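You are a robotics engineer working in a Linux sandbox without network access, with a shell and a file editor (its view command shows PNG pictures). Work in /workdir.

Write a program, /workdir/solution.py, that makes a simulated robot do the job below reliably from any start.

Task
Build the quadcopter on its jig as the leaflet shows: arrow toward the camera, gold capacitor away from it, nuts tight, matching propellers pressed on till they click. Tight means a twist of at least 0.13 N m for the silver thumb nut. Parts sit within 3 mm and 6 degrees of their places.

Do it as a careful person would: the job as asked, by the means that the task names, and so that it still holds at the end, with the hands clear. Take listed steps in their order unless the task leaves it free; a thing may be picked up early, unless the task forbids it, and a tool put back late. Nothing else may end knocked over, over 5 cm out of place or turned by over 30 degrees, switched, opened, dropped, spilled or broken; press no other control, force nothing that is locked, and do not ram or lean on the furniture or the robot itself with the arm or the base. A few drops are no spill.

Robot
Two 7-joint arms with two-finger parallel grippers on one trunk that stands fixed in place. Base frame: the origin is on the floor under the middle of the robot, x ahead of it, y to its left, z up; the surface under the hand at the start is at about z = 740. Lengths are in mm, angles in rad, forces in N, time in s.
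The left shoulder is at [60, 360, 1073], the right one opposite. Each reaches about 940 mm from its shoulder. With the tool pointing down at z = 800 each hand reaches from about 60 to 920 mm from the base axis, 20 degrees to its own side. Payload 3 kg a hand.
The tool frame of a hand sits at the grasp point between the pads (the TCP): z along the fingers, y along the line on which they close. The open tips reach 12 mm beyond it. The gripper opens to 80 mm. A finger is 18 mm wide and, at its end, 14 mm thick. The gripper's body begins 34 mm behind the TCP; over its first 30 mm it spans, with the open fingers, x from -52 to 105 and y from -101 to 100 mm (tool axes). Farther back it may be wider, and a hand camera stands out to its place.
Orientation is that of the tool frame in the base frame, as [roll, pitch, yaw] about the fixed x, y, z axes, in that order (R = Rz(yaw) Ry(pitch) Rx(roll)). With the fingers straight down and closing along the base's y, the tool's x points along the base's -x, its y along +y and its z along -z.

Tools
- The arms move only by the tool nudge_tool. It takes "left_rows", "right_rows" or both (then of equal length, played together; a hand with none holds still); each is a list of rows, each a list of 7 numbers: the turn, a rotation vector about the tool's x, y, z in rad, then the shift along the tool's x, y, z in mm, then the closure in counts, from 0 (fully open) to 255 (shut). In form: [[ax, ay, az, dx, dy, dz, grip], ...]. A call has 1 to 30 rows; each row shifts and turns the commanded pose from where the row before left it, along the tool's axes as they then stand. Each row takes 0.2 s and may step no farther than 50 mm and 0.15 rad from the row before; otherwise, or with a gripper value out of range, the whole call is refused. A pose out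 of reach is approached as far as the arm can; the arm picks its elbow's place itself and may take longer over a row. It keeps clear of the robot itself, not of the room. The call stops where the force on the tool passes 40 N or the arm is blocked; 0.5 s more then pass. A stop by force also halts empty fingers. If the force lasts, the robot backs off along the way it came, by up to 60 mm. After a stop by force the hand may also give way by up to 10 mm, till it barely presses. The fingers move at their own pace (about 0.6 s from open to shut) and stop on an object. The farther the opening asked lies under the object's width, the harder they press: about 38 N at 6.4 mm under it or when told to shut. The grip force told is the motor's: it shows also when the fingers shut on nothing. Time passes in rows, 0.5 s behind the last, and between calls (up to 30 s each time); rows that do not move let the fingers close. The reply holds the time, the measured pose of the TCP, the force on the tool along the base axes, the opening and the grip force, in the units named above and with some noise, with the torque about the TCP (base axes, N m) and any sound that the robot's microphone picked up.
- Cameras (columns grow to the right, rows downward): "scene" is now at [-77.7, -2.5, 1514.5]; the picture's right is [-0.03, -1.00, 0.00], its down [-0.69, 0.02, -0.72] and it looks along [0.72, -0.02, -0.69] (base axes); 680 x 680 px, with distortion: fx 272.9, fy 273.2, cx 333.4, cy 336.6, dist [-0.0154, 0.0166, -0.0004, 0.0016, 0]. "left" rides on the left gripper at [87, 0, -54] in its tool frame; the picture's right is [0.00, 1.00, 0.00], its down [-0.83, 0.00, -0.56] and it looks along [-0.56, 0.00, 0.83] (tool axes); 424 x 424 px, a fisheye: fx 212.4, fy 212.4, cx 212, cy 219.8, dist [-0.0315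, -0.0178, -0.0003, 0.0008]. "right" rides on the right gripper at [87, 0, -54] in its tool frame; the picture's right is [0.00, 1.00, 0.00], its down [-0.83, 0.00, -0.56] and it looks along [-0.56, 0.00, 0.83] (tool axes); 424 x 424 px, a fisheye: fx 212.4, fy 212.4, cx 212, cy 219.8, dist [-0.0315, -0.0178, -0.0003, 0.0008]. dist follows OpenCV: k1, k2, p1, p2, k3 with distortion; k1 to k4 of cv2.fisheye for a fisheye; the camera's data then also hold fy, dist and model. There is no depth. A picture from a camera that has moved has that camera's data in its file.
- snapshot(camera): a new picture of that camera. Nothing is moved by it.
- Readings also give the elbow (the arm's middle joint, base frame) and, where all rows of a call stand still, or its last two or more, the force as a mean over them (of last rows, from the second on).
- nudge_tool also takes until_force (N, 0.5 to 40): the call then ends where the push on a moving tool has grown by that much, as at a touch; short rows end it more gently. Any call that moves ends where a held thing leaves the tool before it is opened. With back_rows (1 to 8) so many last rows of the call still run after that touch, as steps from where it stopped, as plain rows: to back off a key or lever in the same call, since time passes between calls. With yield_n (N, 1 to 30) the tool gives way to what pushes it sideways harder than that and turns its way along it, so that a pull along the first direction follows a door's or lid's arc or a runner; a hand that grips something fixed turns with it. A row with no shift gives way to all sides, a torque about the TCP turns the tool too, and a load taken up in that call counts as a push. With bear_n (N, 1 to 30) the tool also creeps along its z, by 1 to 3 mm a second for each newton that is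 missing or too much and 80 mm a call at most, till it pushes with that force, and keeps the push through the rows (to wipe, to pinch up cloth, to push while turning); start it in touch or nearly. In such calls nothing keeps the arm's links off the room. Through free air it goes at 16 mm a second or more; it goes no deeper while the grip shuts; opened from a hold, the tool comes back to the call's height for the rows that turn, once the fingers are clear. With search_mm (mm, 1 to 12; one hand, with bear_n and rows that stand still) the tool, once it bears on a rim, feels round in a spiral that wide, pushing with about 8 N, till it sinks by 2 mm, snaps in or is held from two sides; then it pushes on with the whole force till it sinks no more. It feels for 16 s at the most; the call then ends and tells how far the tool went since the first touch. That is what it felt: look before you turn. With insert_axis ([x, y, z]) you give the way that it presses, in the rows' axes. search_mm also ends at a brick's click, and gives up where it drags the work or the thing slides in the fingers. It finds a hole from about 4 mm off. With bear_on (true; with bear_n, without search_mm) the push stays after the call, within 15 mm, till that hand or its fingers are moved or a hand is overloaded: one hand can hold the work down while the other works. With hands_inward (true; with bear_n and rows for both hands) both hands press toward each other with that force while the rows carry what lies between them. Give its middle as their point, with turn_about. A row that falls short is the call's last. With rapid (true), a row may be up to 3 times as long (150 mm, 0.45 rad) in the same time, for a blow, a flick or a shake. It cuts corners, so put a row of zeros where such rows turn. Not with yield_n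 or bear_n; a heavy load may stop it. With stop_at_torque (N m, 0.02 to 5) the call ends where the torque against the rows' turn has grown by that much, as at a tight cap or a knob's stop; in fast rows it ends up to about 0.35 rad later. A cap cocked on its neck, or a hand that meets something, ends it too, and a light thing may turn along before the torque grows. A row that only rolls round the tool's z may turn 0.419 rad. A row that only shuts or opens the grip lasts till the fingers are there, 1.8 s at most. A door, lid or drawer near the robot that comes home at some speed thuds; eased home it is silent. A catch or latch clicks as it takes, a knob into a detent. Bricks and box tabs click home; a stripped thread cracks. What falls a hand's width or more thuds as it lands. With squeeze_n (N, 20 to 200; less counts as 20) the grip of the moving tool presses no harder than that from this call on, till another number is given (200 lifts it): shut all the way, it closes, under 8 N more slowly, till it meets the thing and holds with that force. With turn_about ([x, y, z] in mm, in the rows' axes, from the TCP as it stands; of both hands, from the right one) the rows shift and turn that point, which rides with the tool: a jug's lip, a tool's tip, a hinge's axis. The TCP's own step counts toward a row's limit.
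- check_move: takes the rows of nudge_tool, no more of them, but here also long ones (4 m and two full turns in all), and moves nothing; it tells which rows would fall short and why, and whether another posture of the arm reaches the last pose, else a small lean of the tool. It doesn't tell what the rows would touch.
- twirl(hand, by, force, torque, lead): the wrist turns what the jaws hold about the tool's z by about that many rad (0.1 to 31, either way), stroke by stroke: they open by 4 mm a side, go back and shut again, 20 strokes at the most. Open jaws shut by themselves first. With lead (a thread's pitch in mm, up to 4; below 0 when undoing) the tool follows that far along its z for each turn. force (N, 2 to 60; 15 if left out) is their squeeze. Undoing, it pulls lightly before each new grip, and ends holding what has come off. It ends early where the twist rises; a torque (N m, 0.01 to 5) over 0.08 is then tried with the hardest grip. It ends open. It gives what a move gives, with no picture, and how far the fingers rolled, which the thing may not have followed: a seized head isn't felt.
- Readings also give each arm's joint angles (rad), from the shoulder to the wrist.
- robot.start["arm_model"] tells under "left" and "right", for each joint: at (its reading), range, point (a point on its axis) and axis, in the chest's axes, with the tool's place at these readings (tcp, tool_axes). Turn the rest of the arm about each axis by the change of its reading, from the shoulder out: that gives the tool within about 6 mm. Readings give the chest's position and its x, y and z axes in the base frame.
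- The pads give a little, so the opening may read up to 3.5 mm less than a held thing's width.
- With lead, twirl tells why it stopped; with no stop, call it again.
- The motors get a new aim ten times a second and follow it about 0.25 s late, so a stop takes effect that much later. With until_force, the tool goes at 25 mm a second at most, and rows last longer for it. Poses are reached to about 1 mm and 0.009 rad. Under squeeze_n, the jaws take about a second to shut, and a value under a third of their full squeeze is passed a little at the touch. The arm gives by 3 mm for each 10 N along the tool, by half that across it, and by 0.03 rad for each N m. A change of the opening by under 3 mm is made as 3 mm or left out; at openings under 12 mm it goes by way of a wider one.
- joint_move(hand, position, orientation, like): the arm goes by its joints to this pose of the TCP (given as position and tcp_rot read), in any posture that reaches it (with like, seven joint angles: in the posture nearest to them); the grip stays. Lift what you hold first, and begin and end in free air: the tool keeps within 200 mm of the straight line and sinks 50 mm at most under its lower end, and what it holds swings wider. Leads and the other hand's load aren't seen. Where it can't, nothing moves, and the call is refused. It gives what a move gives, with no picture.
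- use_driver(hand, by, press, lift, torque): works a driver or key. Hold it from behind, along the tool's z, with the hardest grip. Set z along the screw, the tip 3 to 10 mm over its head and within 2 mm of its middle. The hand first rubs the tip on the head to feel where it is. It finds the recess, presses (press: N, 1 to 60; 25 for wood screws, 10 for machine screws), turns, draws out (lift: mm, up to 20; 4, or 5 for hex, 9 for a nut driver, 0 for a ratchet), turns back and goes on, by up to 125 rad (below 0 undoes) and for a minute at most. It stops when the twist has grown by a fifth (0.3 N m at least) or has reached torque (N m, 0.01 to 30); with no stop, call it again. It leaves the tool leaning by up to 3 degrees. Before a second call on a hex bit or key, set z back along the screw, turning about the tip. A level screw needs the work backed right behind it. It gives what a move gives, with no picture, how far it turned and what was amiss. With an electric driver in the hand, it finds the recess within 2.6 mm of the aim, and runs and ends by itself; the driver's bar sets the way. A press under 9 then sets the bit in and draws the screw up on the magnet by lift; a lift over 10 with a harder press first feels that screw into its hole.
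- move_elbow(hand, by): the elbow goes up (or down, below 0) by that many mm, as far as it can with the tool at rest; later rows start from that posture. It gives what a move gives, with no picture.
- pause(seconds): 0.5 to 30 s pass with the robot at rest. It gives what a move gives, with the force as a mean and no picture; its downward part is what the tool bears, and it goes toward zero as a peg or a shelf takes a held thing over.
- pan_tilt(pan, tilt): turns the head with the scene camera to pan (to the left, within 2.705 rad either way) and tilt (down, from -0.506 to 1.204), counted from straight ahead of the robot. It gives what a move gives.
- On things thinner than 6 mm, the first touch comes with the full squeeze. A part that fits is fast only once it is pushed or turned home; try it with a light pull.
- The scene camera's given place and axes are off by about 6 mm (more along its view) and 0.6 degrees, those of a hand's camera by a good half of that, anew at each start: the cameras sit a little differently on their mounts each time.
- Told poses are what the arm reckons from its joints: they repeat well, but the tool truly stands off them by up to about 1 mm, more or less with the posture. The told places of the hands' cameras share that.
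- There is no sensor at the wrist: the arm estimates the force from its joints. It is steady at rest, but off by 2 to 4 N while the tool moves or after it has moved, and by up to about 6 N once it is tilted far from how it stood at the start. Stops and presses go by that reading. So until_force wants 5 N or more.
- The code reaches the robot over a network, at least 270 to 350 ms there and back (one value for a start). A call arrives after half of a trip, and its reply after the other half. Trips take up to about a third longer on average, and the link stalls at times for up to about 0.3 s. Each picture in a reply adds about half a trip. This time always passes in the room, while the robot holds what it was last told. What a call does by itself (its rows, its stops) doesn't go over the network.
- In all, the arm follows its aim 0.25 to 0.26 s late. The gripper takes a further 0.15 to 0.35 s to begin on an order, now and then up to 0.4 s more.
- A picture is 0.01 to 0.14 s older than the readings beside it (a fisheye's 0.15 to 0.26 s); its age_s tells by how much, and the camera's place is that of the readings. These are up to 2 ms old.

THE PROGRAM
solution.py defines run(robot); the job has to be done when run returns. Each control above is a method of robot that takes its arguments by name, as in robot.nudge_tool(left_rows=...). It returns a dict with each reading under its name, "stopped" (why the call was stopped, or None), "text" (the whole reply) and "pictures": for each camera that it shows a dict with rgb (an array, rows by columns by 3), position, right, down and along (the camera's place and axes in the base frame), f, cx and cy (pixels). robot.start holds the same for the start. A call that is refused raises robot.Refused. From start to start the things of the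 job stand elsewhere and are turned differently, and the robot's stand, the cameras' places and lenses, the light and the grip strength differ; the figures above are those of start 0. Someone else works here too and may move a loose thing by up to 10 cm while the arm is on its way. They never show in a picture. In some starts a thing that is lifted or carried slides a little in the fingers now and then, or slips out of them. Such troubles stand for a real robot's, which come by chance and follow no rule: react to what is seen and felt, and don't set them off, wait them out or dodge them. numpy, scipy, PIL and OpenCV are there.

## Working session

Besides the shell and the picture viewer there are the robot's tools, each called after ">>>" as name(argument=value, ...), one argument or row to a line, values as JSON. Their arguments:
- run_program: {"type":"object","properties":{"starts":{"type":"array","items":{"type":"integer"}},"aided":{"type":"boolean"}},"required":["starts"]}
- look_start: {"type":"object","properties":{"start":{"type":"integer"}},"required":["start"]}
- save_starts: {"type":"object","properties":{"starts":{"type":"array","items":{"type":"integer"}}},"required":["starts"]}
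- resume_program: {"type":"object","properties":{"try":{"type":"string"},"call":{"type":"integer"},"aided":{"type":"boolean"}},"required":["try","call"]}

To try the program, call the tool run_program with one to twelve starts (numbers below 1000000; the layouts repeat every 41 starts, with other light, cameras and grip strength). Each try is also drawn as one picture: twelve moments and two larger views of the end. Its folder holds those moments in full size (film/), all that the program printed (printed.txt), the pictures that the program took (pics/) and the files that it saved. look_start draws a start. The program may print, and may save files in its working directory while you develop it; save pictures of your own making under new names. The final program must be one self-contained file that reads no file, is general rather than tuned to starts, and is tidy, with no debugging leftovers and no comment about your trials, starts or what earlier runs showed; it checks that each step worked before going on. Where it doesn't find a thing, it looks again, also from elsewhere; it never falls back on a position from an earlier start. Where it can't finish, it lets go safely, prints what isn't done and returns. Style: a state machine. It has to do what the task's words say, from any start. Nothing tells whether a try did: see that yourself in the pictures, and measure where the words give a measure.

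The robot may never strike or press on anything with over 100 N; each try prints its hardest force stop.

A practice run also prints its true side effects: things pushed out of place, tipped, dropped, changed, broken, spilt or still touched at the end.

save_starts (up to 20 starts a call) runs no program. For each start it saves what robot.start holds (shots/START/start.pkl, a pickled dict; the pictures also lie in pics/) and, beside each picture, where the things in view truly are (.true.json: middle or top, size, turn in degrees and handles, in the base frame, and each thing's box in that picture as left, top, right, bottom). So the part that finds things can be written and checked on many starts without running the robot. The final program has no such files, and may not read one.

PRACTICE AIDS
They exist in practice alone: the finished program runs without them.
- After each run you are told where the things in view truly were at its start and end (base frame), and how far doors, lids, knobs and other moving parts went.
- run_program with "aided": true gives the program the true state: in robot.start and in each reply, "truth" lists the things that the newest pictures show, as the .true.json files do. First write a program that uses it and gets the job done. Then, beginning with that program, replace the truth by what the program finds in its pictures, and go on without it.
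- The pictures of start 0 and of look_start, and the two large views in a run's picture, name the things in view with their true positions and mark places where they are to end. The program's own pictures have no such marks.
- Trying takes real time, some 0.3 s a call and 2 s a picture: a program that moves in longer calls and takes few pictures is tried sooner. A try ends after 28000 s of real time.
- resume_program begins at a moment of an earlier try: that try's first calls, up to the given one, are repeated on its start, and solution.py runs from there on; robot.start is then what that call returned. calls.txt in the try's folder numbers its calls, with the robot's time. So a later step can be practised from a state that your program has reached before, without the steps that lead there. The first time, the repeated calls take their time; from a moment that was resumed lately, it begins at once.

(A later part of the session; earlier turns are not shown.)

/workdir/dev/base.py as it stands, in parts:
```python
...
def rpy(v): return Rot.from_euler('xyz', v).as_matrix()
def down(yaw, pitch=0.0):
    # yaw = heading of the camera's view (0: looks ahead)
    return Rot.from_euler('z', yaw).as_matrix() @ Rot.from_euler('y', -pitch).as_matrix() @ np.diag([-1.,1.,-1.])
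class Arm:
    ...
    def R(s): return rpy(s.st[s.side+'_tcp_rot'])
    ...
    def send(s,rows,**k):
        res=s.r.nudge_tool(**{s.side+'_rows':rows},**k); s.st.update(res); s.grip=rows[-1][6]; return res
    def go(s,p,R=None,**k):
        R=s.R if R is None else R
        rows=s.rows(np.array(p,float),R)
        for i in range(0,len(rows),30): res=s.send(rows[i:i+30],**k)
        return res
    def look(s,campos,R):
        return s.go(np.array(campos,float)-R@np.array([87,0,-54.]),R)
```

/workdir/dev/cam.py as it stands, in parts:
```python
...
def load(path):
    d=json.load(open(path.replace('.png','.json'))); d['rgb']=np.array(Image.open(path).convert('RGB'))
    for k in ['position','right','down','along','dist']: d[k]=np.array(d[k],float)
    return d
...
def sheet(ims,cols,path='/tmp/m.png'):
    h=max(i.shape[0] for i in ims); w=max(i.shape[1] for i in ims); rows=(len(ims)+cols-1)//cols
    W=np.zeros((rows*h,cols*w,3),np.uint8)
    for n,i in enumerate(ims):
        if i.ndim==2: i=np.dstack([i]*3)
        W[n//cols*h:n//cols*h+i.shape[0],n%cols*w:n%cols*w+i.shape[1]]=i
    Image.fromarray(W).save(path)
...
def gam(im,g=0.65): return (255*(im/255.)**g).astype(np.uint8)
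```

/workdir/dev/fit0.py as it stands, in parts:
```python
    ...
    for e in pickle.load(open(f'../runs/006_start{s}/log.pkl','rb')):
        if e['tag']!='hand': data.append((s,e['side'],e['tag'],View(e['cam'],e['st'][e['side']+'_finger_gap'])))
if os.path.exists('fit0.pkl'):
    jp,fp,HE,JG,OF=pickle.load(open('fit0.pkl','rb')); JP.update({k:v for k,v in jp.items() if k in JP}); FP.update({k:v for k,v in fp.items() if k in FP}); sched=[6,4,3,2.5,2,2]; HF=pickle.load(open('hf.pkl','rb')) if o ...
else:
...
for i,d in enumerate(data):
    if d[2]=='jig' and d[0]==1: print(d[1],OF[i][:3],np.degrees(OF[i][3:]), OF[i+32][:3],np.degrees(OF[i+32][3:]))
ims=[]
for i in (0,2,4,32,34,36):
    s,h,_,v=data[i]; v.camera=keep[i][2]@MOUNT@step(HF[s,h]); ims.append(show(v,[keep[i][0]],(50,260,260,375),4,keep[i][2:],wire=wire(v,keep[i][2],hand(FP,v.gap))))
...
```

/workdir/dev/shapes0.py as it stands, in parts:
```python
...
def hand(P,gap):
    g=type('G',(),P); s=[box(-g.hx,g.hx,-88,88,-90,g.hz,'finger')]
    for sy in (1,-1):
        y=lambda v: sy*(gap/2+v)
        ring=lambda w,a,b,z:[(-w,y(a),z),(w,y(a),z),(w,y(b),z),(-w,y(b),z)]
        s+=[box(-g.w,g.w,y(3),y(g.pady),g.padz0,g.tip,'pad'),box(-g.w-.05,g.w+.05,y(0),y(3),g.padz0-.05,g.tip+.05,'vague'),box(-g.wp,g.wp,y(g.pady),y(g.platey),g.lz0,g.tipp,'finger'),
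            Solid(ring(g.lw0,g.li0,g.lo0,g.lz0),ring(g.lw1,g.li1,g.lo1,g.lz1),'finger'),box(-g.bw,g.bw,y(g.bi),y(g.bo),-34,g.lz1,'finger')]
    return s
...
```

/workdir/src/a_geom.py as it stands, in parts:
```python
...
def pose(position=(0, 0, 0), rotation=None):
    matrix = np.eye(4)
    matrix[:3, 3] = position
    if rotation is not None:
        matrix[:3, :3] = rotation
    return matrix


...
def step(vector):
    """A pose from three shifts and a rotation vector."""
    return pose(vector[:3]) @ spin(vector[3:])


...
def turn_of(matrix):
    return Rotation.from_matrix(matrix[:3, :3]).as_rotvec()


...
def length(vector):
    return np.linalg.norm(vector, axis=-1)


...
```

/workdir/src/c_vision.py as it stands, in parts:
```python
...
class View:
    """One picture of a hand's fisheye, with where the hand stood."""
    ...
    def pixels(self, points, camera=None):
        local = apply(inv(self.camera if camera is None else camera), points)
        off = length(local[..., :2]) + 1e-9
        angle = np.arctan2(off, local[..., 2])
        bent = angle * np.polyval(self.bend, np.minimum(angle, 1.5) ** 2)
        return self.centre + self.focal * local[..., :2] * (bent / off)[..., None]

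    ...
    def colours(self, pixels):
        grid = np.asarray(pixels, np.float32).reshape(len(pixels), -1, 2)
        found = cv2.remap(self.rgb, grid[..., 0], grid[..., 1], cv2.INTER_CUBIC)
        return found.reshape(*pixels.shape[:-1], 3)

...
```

View /tmp/m.png

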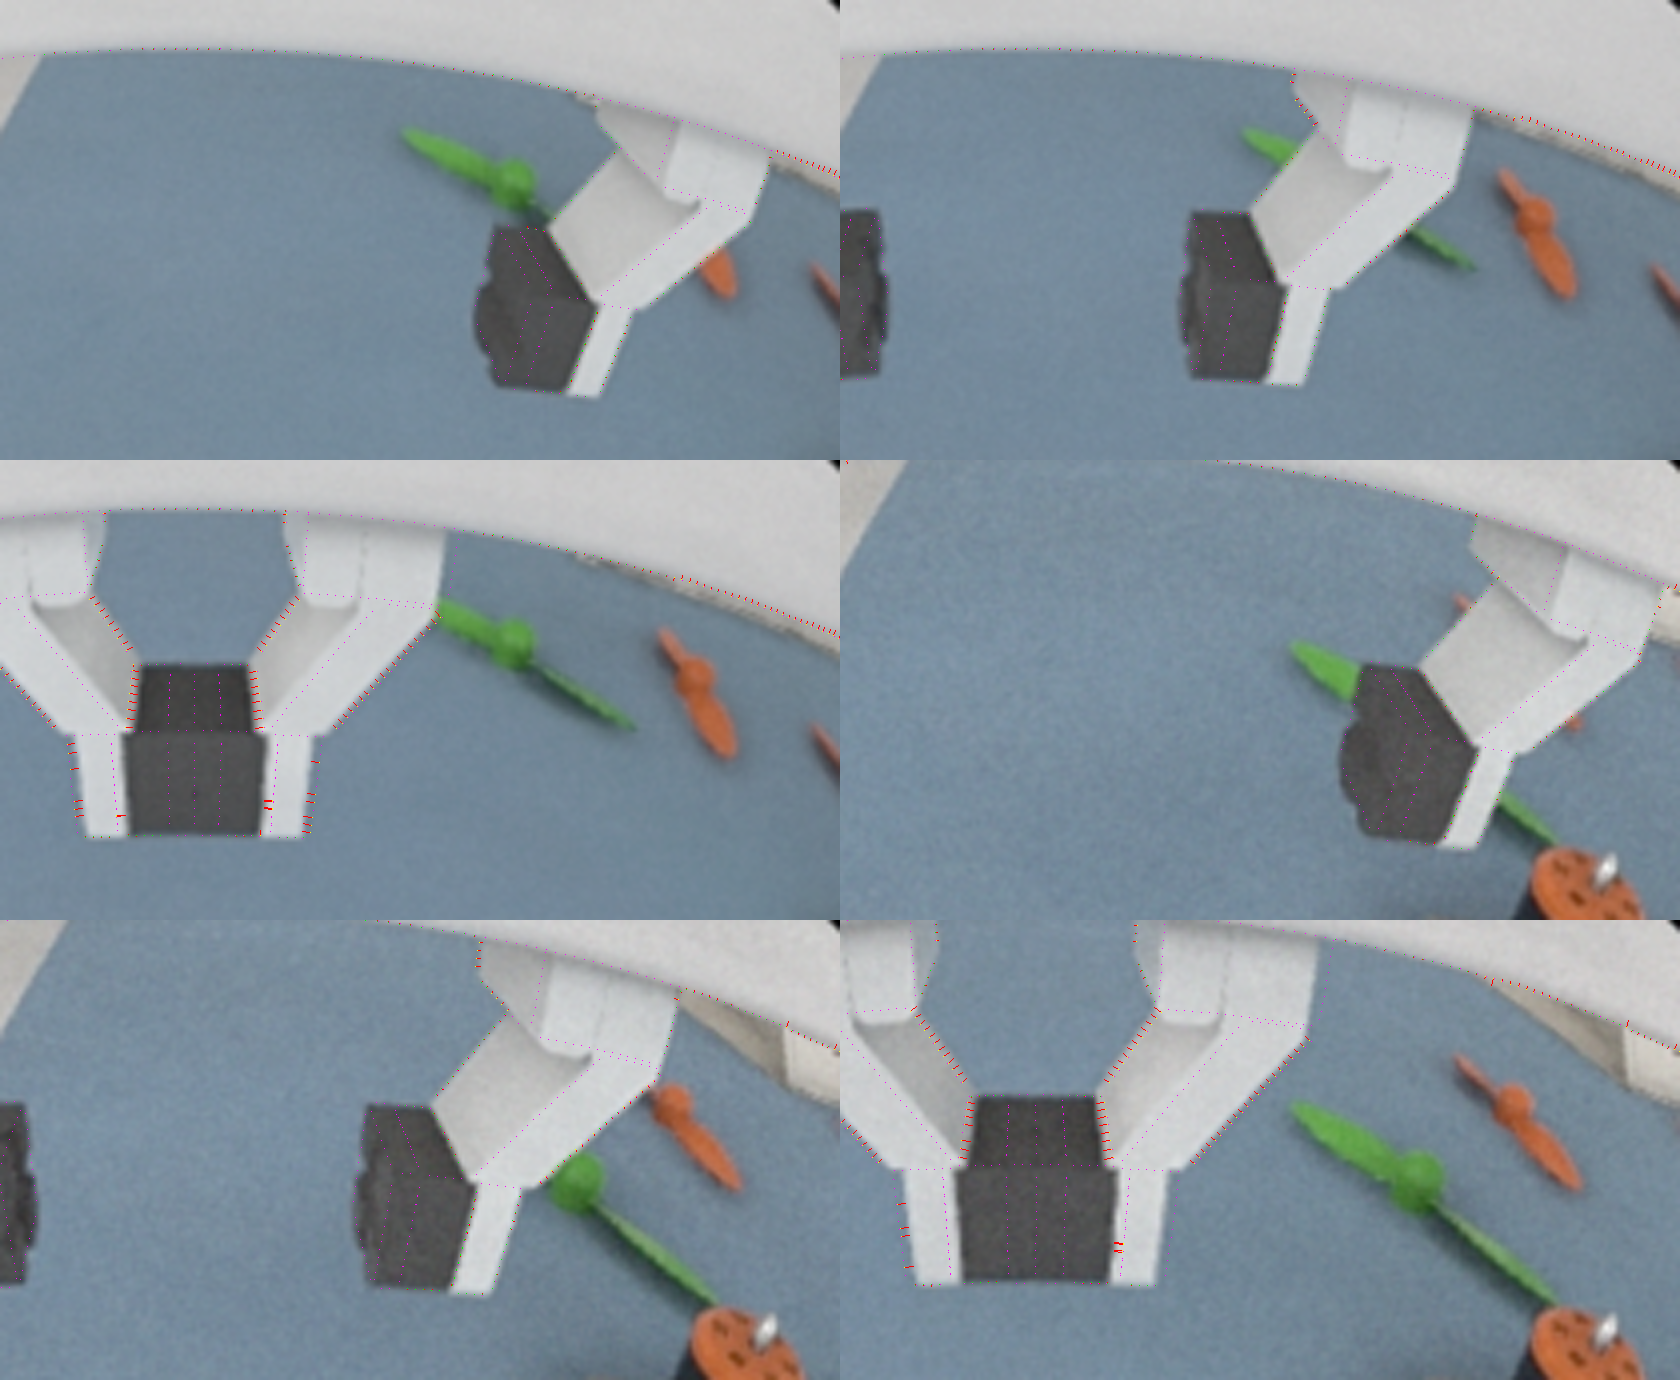

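```bash
cd /workdir; cat > dev/e3.py <<'EOF'
def run(robot):
    st=dict(robot.start); L=Arm(robot,'left',st); R=Arm(robot,'right',st)
    log=[]; truth=robot.start['truth']
    def S(A,tag):
        p=robot.pause(seconds=0.5); st.update(p)
        r=robot.snapshot(camera=A.side); c=r['pictures'][A.side]
        log.append(dict(tag=tag,side=A.side,cam=c,truth=truth,st={k:v for k,v in st.items() if k.startswith(('left_','right_','chest'))}))
        pickle.dump(log,open('log.pkl','wb'))
    def views(A,t,tag,spec):
        c=np.array(t,float)
        for yaw,pitch,back,h in spec:
            Rr=down(yaw,pitch); cp=c-back*np.array([np.cos(yaw),np.sin(yaw),0]); cp[2]=h
            A.look(cp,Rr); S(A,tag)
        A.go(A.p+[-30,0,40])
    T=lambda n:[t for t in truth if t['name']==n]
    L.go([600,300,1000],down(0)); R.go([600,-300,1000],down(0))
    for A,sg in ((L,1),(R,-1)):
        A.go([600,0,900],down(0)); A.send([[0,0,0,0,0,0,255]]*2)
        for p in ([600,0,760],[750,0,778]):
            A.go([p[0],p[1],840]); A.go(p)
            r=A.send([[0,0,0,0,0,1.5,255]]*14,until_force=6); q=robot.pause(seconds=0.5); st.update(q)
            print(A.side,p,r['stopped'],r[A.side+'_position'],r[A.side+'_force'],A.p,q.get(A.side+'_force'))
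            A.go([p[0],p[1],850])
        A.send([[0,0,0,0,0,0,0]]*2); A.go([600,sg*300,1000],down(0))
    a=sorted(T('green motor arm'),key=lambda t:t['centre'][1])[0]['centre']
    views(L,a,'arm',[(0,0,70,880),(0,0,10,880),(0,0.5,110,840),(-1.57,0,20,880),(-1.57,0.4,110,850),(-2.6,0,40,880)])
    L.go([650,300,950],down(-1.3)); L.go([650,300,950],down(0))
    for n in ('small green propeller','small orange propeller'):
        a=sorted(T(n),key=lambda t:np.hypot(t['centre'][0]-60,t['centre'][1]-360))[0]['centre']
        views(L,a,n,[(0,0.3,60,850),(0,0.3,10,850),(-1.4,0,10,850),(-1.4,0.5,90,805),(1.2,0,60,850)]); L.go([700,300,930],down(0))
    L.go([600,300,1000],down(0))
    a=sorted(T('red sleeve'),key=lambda t:t['centre'][1])[2]['centre']
    views(R,a,'sleeve',[(0,0,10,860),(0,0,80,860),(0,0.5,100,810),(1.3,0,60,860)]); R.go([650,-300,930],down(0))
    views(R,T('silver thumb nut')[0]['centre'],'nut',[(0,0,10,860),(0,0,70,850),(0,0.5,90,800),(-1.3,0,60,860)]); R.go([650,-300,930],down(0))
    for n in ('speed controller','flight controller','top plate'):
        views(R,T(n)[0]['centre'],n,[(0,0.3,70,850),(0,0.5,20,850),(0,0.5,100,820),(1.2,0.3,50,850),(-1.2,0.3,50,850)]); R.go([700,-300,930],down(0))
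    R.go([600,-300,1000],down(0))
EOF
cat dev/base.py dev/e3.py > solution.py
cd dev; sed -i "s/if e\['tag'\]!='hand':/if e['tag']!='hand' and e['st'][e['side']+'_finger_gap']>5:/; s/OF\[i+32\]/OF[i+30]/g; s/(0,2,4,32,34,36)/(0,2,3,30,32,33)/; s/; sched=\[6,4,3,2.5,2,2\]/; OF=OF if len(OF)==len(data) else [np.zeros(6) for _ in data]; sched=[6,4,3,2.5,2,2]/" fit0.py; sed -i 's/box(-g.hx,g.hx,-88,88,/box(-g.hx,g.hx,-100,100,/' shapes0.py;  export OMP_NUM_THREADS=1; python3 fit0.py >/dev/null;  python3 fit0.py | sed -n 6,17p
```

```text
2 [765.52 822.08   0.19 277.12 310.33   0.15]
{'bh': 49.81, 'bz': 17.94, 'ph': 41.79, 'pc': 8.44, 'pz': 21.88, 'wi': 42.13, 'wo': 48.92, 'wx': 23.92, 'wz': 24.2, 't0': 15.84, 't1': 26.03, 'lw': 10.98, 'lz': 4.72, 'p0': 112.37, 'p1': 134.33, 'pw': 10.87, 'padz': 21.08, 'g0': 51.78, 'g1': 73.64, 'gw': 7.96, 'gz0': 18.99, 'gz': 29.36, 'r1': 73.94, 'rw': 11.53, 'c0': -74.65, 'c1': -51.98, 'ci': 9.76, 'co': 13.44, 'cz': 41.4, 'f1': -77.25, 'fw': 14.38, 'bolt': 31.9, 'br': 2.6, 'tr': 2.67, 'tz': 60.2, 'btop': 71.13, 'pin': 15.28, 'pr': 1.34, 'ptop': 49.65}
{'w': 8.66, 'pady': 9.42, 'padz0': -3.26, 'tip': 12.0, 'platey': 14.44, 'lw0': 9.09, 'lo0': 15.53, 'lz0': -3.58, 'li0': 7.99, 'lw1': 10.26, 'lo1': 26.02, 'li1': 17.96, 'lz1': -21.36, 'bo': 25.18, 'bi': 11.6, 'bw': 10.42, 'hx': 12.41, 'hz': -31.76, 'padin': 1.5, 'tipp': 12.15, 'wp': 8.68}
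(1, 'left') [ 0.09 -0.98 -5.38] [-0.14  0.13 -0.06] [ 0.38 -2.15 -3.34] [ 0.07  0.03 -0.13]
(1, 'right') [ 2.97  0.9  -5.73] [-0.53  0.01  0.05] [ 3.22  0.38 -4.45] [-0.12 -0.08 -0.03]
(5, 'left') [0.57 1.35 4.16] [-0.1   0.09 -0.07] [ 0.59 -0.71  7.05] [ 0.01  0.01 -0.05]
(5, 'right') [-0.43 -4.09 -5.28] [ 0.18  0.25 -0.16] [-0.42 -5.78 -2.93] [ 0.23  0.07 -0.1 ]
(8, 'left') [0.58 1.07 3.98] [-0.48  0.31  0.15] [0.44 0.11 5.75] [-0.45  0.17  0.11]
(8, 'right') [-2.65 -2.01  1.68] [-0.35  0.04  0.31] [-2.38 -3.43  3.76] [-0.42 -0.07  0.18]
1 [-0.19 -0.24  1.92] [-0.05]
5 [ 0.33 -0.11  2.46] [-0.03]
8 [-0.    0.12  1.22] [-0.12]
```

>>> run_program(
  starts=[1,5,8],
  aided=true,
)

```text
start 1: the program ran to its end; ended at 252 s after 166 calls; force stops 0; side effects: none; picture: runs/007_start1/film.png
truly, at the start (base frame, mm): orange motor arm middle [650.0, 333.0, 778.0], turned 1.0 degrees; green motor arm middle [651.0, 273.0, 778.0], turned 1.0 degrees; orange motor arm middle [653.0, 153.0, 778.0], turned 1.0 degrees; green motor arm middle [652.0, 213.0, 778.0], turned 1.0 degrees; speed controller middle [789.0, -164.0, 763.0], turned -80.0 degrees; flight controller middle [874.0, -149.0, 763.0], turned -80.0 degrees; top plate middle [856.0, -279.0, 765.0], turned -80.0 degrees; red sleeve middle [704.0, -164.0, 763.0], turned -80.0 degrees; red sleeve middle [714.0, -223.0, 763.0], turned -80.0 degrees; red sleeve middle [725.0, -282.0, 763.0], turned -80.0 degrees; red sleeve middle [735.0, -341.0, 763.0], turned -80.0 degrees; small orange propeller middle [876.0, 341.0, 750.0], turned -14.0 degrees; small green propeller middle [874.0, 433.0, 750.0], turned 34.0 degrees; small orange propeller middle [809.0, 270.0, 750.0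], turned -4.0 degrees; small green propeller middle [828.0, 189.0, 750.0], turned 22.0 degrees; silver thumb nut middle [640.0, -175.0, 755.0], turned -170.0 degrees
truly, at the end (base frame, mm): orange motor arm middle [650.0, 333.0, 778.0], turned 1.0 degrees; green motor arm middle [651.0, 273.0, 778.0], turned 1.0 degrees; orange motor arm middle [653.0, 153.0, 778.0], turned 1.0 degrees; green motor arm middle [652.0, 213.0, 778.0], turned 1.0 degrees; speed controller middle [789.0, -164.0, 763.0], turned -80.0 degrees; flight controller middle [874.0, -149.0, 763.0], turned -80.0 degrees; top plate middle [856.0, -279.0, 765.0], turned -80.0 degrees; red sleeve middle [704.0, -164.0, 763.0], turned -80.0 degrees; red sleeve middle [714.0, -223.0, 763.0], turned -80.0 degrees; red sleeve middle [725.0, -282.0, 763.0], turned -80.0 degrees; red sleeve middle [735.0, -341.0, 763.0], turned -80.0 degrees; small orange propeller middle [876.0, 341.0, 750.0], turned -14.0 degrees; small green propeller middle [874.0, 433.0, 750.0], turned 34.0 degrees; small orange propeller middle [809.0, 270.0, 750.0], turned -4.0 degrees; small green propeller middle [828.0, 189.0, 750.0], turned 22.0 degrees; silver thumb nut middle [640.0, -175.0, 755.0], turned -170.0 degrees
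left [600, 0, 760] stopped in row 8 (left hand): the force on the tool changed by as much as was asked; the commanded pose now lies on the row's line, as far along as the tool got [599.7, 0.0, 752.4] [0.5, -0.6, 1.7] [599.7   0.  752.4] [0.3, -0.5, 1.4]
left [750, 0, 778] stopped in row 4 (left hand): the force on the tool changed by as much as was asked; the commanded pose now lies on the row's line, as far along as the tool got [750.1, -0.6, 775.3] [0.5, 0.5, 0.2] [ 7.502e+02 -6.000e-01  7.753e+02] [0.6, 0.3, 0.0]
right [600, 0, 760] stopped in row 8 (right hand): the force on the tool changed by as much as was asked; the commanded pose now lies on the row's line, as far along as the tool got [599.5, -0.1, 752.5] [0.2, -1.3, 0.7] [599.6   0.  752.5] [0.3, -1.3, 0.9]
right [750, 0, 778] stopped in row 5 (right hand): the force on the tool changed by as much as was asked; the commanded pose now lies on the row's line, as far along as the tool got [750.8, 0.0, 775.7] [-0.4, -0.7, -0.4] [750.9   0.  775.7] [-0.1, -0.5, -0.6]

start 5: the program ran to its end; ended at 246 s after 166 calls; force stops 0; side effects: none; picture: runs/007_start5/film.png
truly, at the start (base frame, mm): orange motor arm middle [638.0, 448.0, 778.0], turned -2.0 degrees; green motor arm middle [635.0, 388.0, 778.0], turned -2.0 degrees; orange motor arm middle [630.0, 269.0, 778.0], turned -2.0 degrees; green motor arm middle [633.0, 329.0, 778.0], turned -2.0 degrees; speed controller middle [815.0, -273.0, 763.0], turned -93.0 degrees; flight controller middle [901.0, -278.0, 763.0], turned -93.0 degrees; top plate middle [855.0, -401.0, 765.0], turned -93.0 degrees; red sleeve middle [732.0, -254.0, 763.0], turned -93.0 degrees; red sleeve middle [729.0, -314.0, 763.0], turned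 -93.0 degrees; red sleeve middle [726.0, -374.0, 763.0], turned -93.0 degrees; red sleeve middle [723.0, -434.0, 763.0], turned -93.0 degrees; small orange propeller middle [895.0, 349.0, 750.0], turned 1.0 degrees; small green propeller middle [807.0, 434.0, 750.0], turned 29.0 degrees; small orange propeller middle [910.0, 161.0, 750.0], turned 16.0 degrees; small green propeller middle [756.0, 152.0, 750.0], turned -29.0 degrees; silver thumb nut middle [667.0, -251.0, 755.0], turned 177.0 degrees
truly, at the end (base frame, mm): orange motor arm middle [638.0, 448.0, 778.0], turned -2.0 degrees; green motor arm middle [635.0, 388.0, 778.0], turned -2.0 degrees; orange motor arm middle [630.0, 269.0, 778.0], turned -2.0 degrees; green motor arm middle [633.0, 329.0, 778.0], turned -2.0 degrees; speed controller middle [815.0, -273.0, 763.0], turned -93.0 degrees; flight controller middle [901.0, -278.0, 763.0], turned -93.0 degrees; top plate middle [855.0, -401.0, 765.0], turned -93.0 degrees; red sleeve middle [732.0, -254.0, 763.0], turned -93.0 degrees; red sleeve middle [729.0, -314.0, 763.0], turned -93.0 degrees; red sleeve middle [726.0, -374.0, 763.0], turned -93.0 degrees; red sleeve middle [723.0, -434.0, 763.0], turned -93.0 degrees; small orange propeller middle [895.0, 349.0, 750.0], turned 1.0 degrees; small green propeller middle [807.0, 434.0, 750.0], turned 29.0 degrees; small orange propeller middle [910.0, 161.0, 750.0], turned 16.0 degrees; small green propeller middle [756.0, 152.0, 750.0], turned -29.0 degrees; silver thumb nut middle [667.0, -251.0, 755.0], turned 177.0 degrees
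left [600, 0, 760] stopped in row 7 (left hand): the force on the tool changed by as much as was asked; the commanded pose now lies on the row's line, as far along as the tool got [600.5, 0.4, 752.1] [0.6, 1.7, -1.0] [6.005e+02 5.000e-01 7.521e+02] [0.5, 1.6, -1.1]
left [750, 0, 778] stopped in row 6 (left hand): the force on the tool changed by as much as was asked; the commanded pose now lies on the row's line, as far along as the tool got [750.4, 0.7, 775.0] [0.6, 1.7, 1.9] [749.7   1.  775.3] [0.2, 1.2, 1.1]
right [600, 0, 760] stopped in row 8 (right hand): the force on the tool changed by as much as was asked; the commanded pose now lies on the row's line, as far along as the tool got [600.5, -0.0, 752.5] [-2.6, 1.2, -1.3] [600.6  -0.  752.5] [-2.6, 1.1, -1.4]
right [750, 0, 778] stopped in row 5 (right hand): the force on the tool changed by as much as was asked; the commanded pose now lies on the row's line, as far along as the tool got [750.3, -0.3, 775.4] [-0.2, -1.2, -1.7] [ 7.503e+02 -3.000e-01  7.754e+02] [-0.4, -1.1, -1.6]

start 8: the program ran to its end; ended at 271 s after 166 calls; force stops 0; side effects: none; picture: runs/007_start8/film.png
truly, at the start (base frame, mm): orange motor arm middle [662.0, 367.0, 778.0], turned -10.0 degrees; green motor arm middle [651.0, 308.0, 778.0], turned -10.0 degrees; orange motor arm middle [631.0, 190.0, 778.0], turned -10.0 degrees; green motor arm middle [641.0, 249.0, 778.0], turned -10.0 degrees; speed controller middle [757.0, -272.0, 763.0], turned -96.0 degrees; flight controller middle [842.0, -280.0, 763.0], turned -96.0 degrees; top plate middle [790.0, -401.0, 765.0], turned -96.0 degrees; red sleeve middle [675.0, -249.0, 763.0], turned -96.0 degrees; red sleeve middle [669.0, -308.0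, 763.0], turned -96.0 degrees; red sleeve middle [663.0, -368.0, 763.0], turned -96.0 degrees; red sleeve middle [657.0, -428.0, 763.0], turned -96.0 degrees; small orange propeller middle [863.0, 323.0, 750.0], turned 2.0 degrees; small green propeller middle [844.0, 361.0, 750.0], turned 0.0 degrees; small orange propeller middle [873.0, 264.0, 750.0], turned 0.0 degrees; small green propeller middle [829.0, 195.0, 750.0], turned 7.0 degrees; silver thumb nut middle [610.0, -242.0, 755.0], turned 174.0 degrees
truly, at the end (base frame, mm): orange motor arm middle [662.0, 367.0, 778.0], turned -10.0 degrees; green motor arm middle [651.0, 308.0, 778.0], turned -10.0 degrees; orange motor arm middle [631.0, 190.0, 778.0], turned -10.0 degrees; green motor arm middle [641.0, 249.0, 778.0], turned -10.0 degrees; speed controller middle [757.0, -272.0, 763.0], turned -96.0 degrees; flight controller middle [842.0, -280.0, 763.0], turned -96.0 degrees; top plate middle [790.0, -401.0, 765.0], turned -96.0 degrees; red sleeve middle [675.0, -249.0, 763.0], turned -96.0 degrees; red sleeve middle [669.0, -308.0, 763.0], turned -96.0 degrees; red sleeve middle [663.0, -368.0, 763.0], turned -96.0 degrees; red sleeve middle [657.0, -428.0, 763.0], turned -96.0 degrees; small orange propeller middle [863.0, 323.0, 750.0], turned 2.0 degrees; small green propeller middle [844.0, 361.0, 750.0], turned 0.0 degrees; small orange propeller middle [873.0, 264.0, 750.0], turned 0.0 degrees; small green propeller middle [829.0, 195.0, 750.0], turned 7.0 degrees; silver thumb nut middle [610.0, -242.0, 755.0], turned 174.0 degrees
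left [600, 0, 760] stopped in row 8 (left hand): the force on the tool changed by as much as was asked; the commanded pose now lies on the row's line, as far along as the tool got [599.9, -0.7, 752.4] [0.1, -0.4, 0.1] [600.   -0.8 752.4] [-0.1, -0.3, 0.0]
left [750, 0, 778] stopped in row 6 (left hand): the force on the tool changed by as much as was asked; the commanded pose now lies on the row's line, as far along as the tool got [751.0, -0.6, 775.5] [-0.4, 1.0, 0.0] [ 7.510e+02 -6.000e-01  7.755e+02] [-0.6, 1.0, -0.2]
right [600, 0, 760] stopped in row 8 (right hand): the force on the tool changed by as much as was asked; the commanded pose now lies on the row's line, as far along as the tool got [600.6, -0.6, 751.8] [-1.3, -0.7, -0.9] [ 6.006e+02 -6.000e-01  7.518e+02] [-1.3, -0.8, -0.8]
right [750, 0, 778] stopped in row 5 (right hand): the force on the tool changed by as much as was asked; the commanded pose now lies on the row's line, as far along as the tool got [750.3, -0.2, 774.9] [-1.3, -1.2, -0.6] [ 7.503e+02 -2.000e-01  7.749e+02] [-1.3, -1.2, -1.0]
```

```bash
cd /workdir/dev; export OMP_NUM_THREADS=1; python3 - <<'EOF'
from lib import *
from base import rpy
D=[]
for r in ('006','007'):
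  for s in (1,5,8):
    for e in pickle.load(open(f'../runs/{r}_start{s}/log.pkl','rb')):
        v=View(e['cam'],80); T=pose(e['st'][e['side']+'_position'],rpy(e['st'][e['side']+'_tcp_rot'])); d=inv(T)@v.tool
        D.append([*d[:3,3],*(turn_of(d)*1000)])
D=np.array(D); print(np.median(D,0),D.std(0),len(D))
log=pickle.load(open('../runs/007_start5/log.pkl','rb'))
print([(i,e['tag']) for i,e in enumerate(log)])
HE=pickle.load(open('fit0.pkl','rb'))[2]
def crop(e,name,half,k=6,pick=None):
    v=View(e['cam'],80); v.camera=v.camera@step(HE[5,e['side']])
    ts=[t for t in e['truth'] if t['name']==name]; t=min(ts,key=lambda t:length(v.pixels(np.array(t['centre']))-[212,200]))
    c=np.array(t['centre']); d=c-v.camera[:3,3]; d/=length(d); ex=np.cross(d,v.camera[:3,1]); ex/=length(ex); ey=np.cross(d,ex)
    g=np.linspace(-half,half,480); P=c+g[None,:,None]*ex+g[:,None,None]*ey
    return gam(np.clip(v.colours(v.pixels(P))*190,0,255),0.7)
ims=[crop(log[i],n,h) for i,n,h in [(1,'green motor arm',70),(2,'green motor arm',50),(4,'green motor arm',70),(5,'green motor arm',60),(7,'small green propeller',65),(9,'small green propeller',30),(14,'small orange propeller',30),(11,'small orange propeller',40),(18,'red sleeve',22),(22,'silver thumb nut',18),(25,'speed controller',35),(27,'speed controller',35),(30,'flight controller',30),(33,'flight controller',30),(35,'top plate',60),(36,'top plate',55)]]
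sheet(ims,4)
EOF
```

```text
[-0.21  0.04  0.06  0.27 -1.1   0.89] [0.32 0.34 0.25 1.08 1.   1.08] 225
[(0, 'arm'), (1, 'arm'), (2, 'arm'), (3, 'arm'), (4, 'arm'), (5, 'arm'), (6, 'small green propeller'), (7, 'small green propeller'), (8, 'small green propeller'), (9, 'small green propeller'), (10, 'small green propeller'), (11, 'small orange propeller'), (12, 'small orange propeller'), (13, 'small orange propeller'), (14, 'small orange propeller'), (15, 'small orange propeller'), (16, 'sleeve'), (17, 'sleeve'), (18, 'sleeve'), (19, 'sleeve'), (20, 'nut'), (21, 'nut'), (22, 'nut'), (23, 'nut'), (24, 'speed controller'), (25, 'speed controller'), (26, 'speed controller'), (27, 'speed controller'), (28, 'speed controller'), (29, 'flight controller'), (30, 'flight controller'), (31, 'flight controller'), (32, 'flight controller'), (33, 'flight controller'), (34, 'top plate'), (35, 'top plate'), (36, 'top plate'), (37, 'top plate'), (38, 'top plate')]
```

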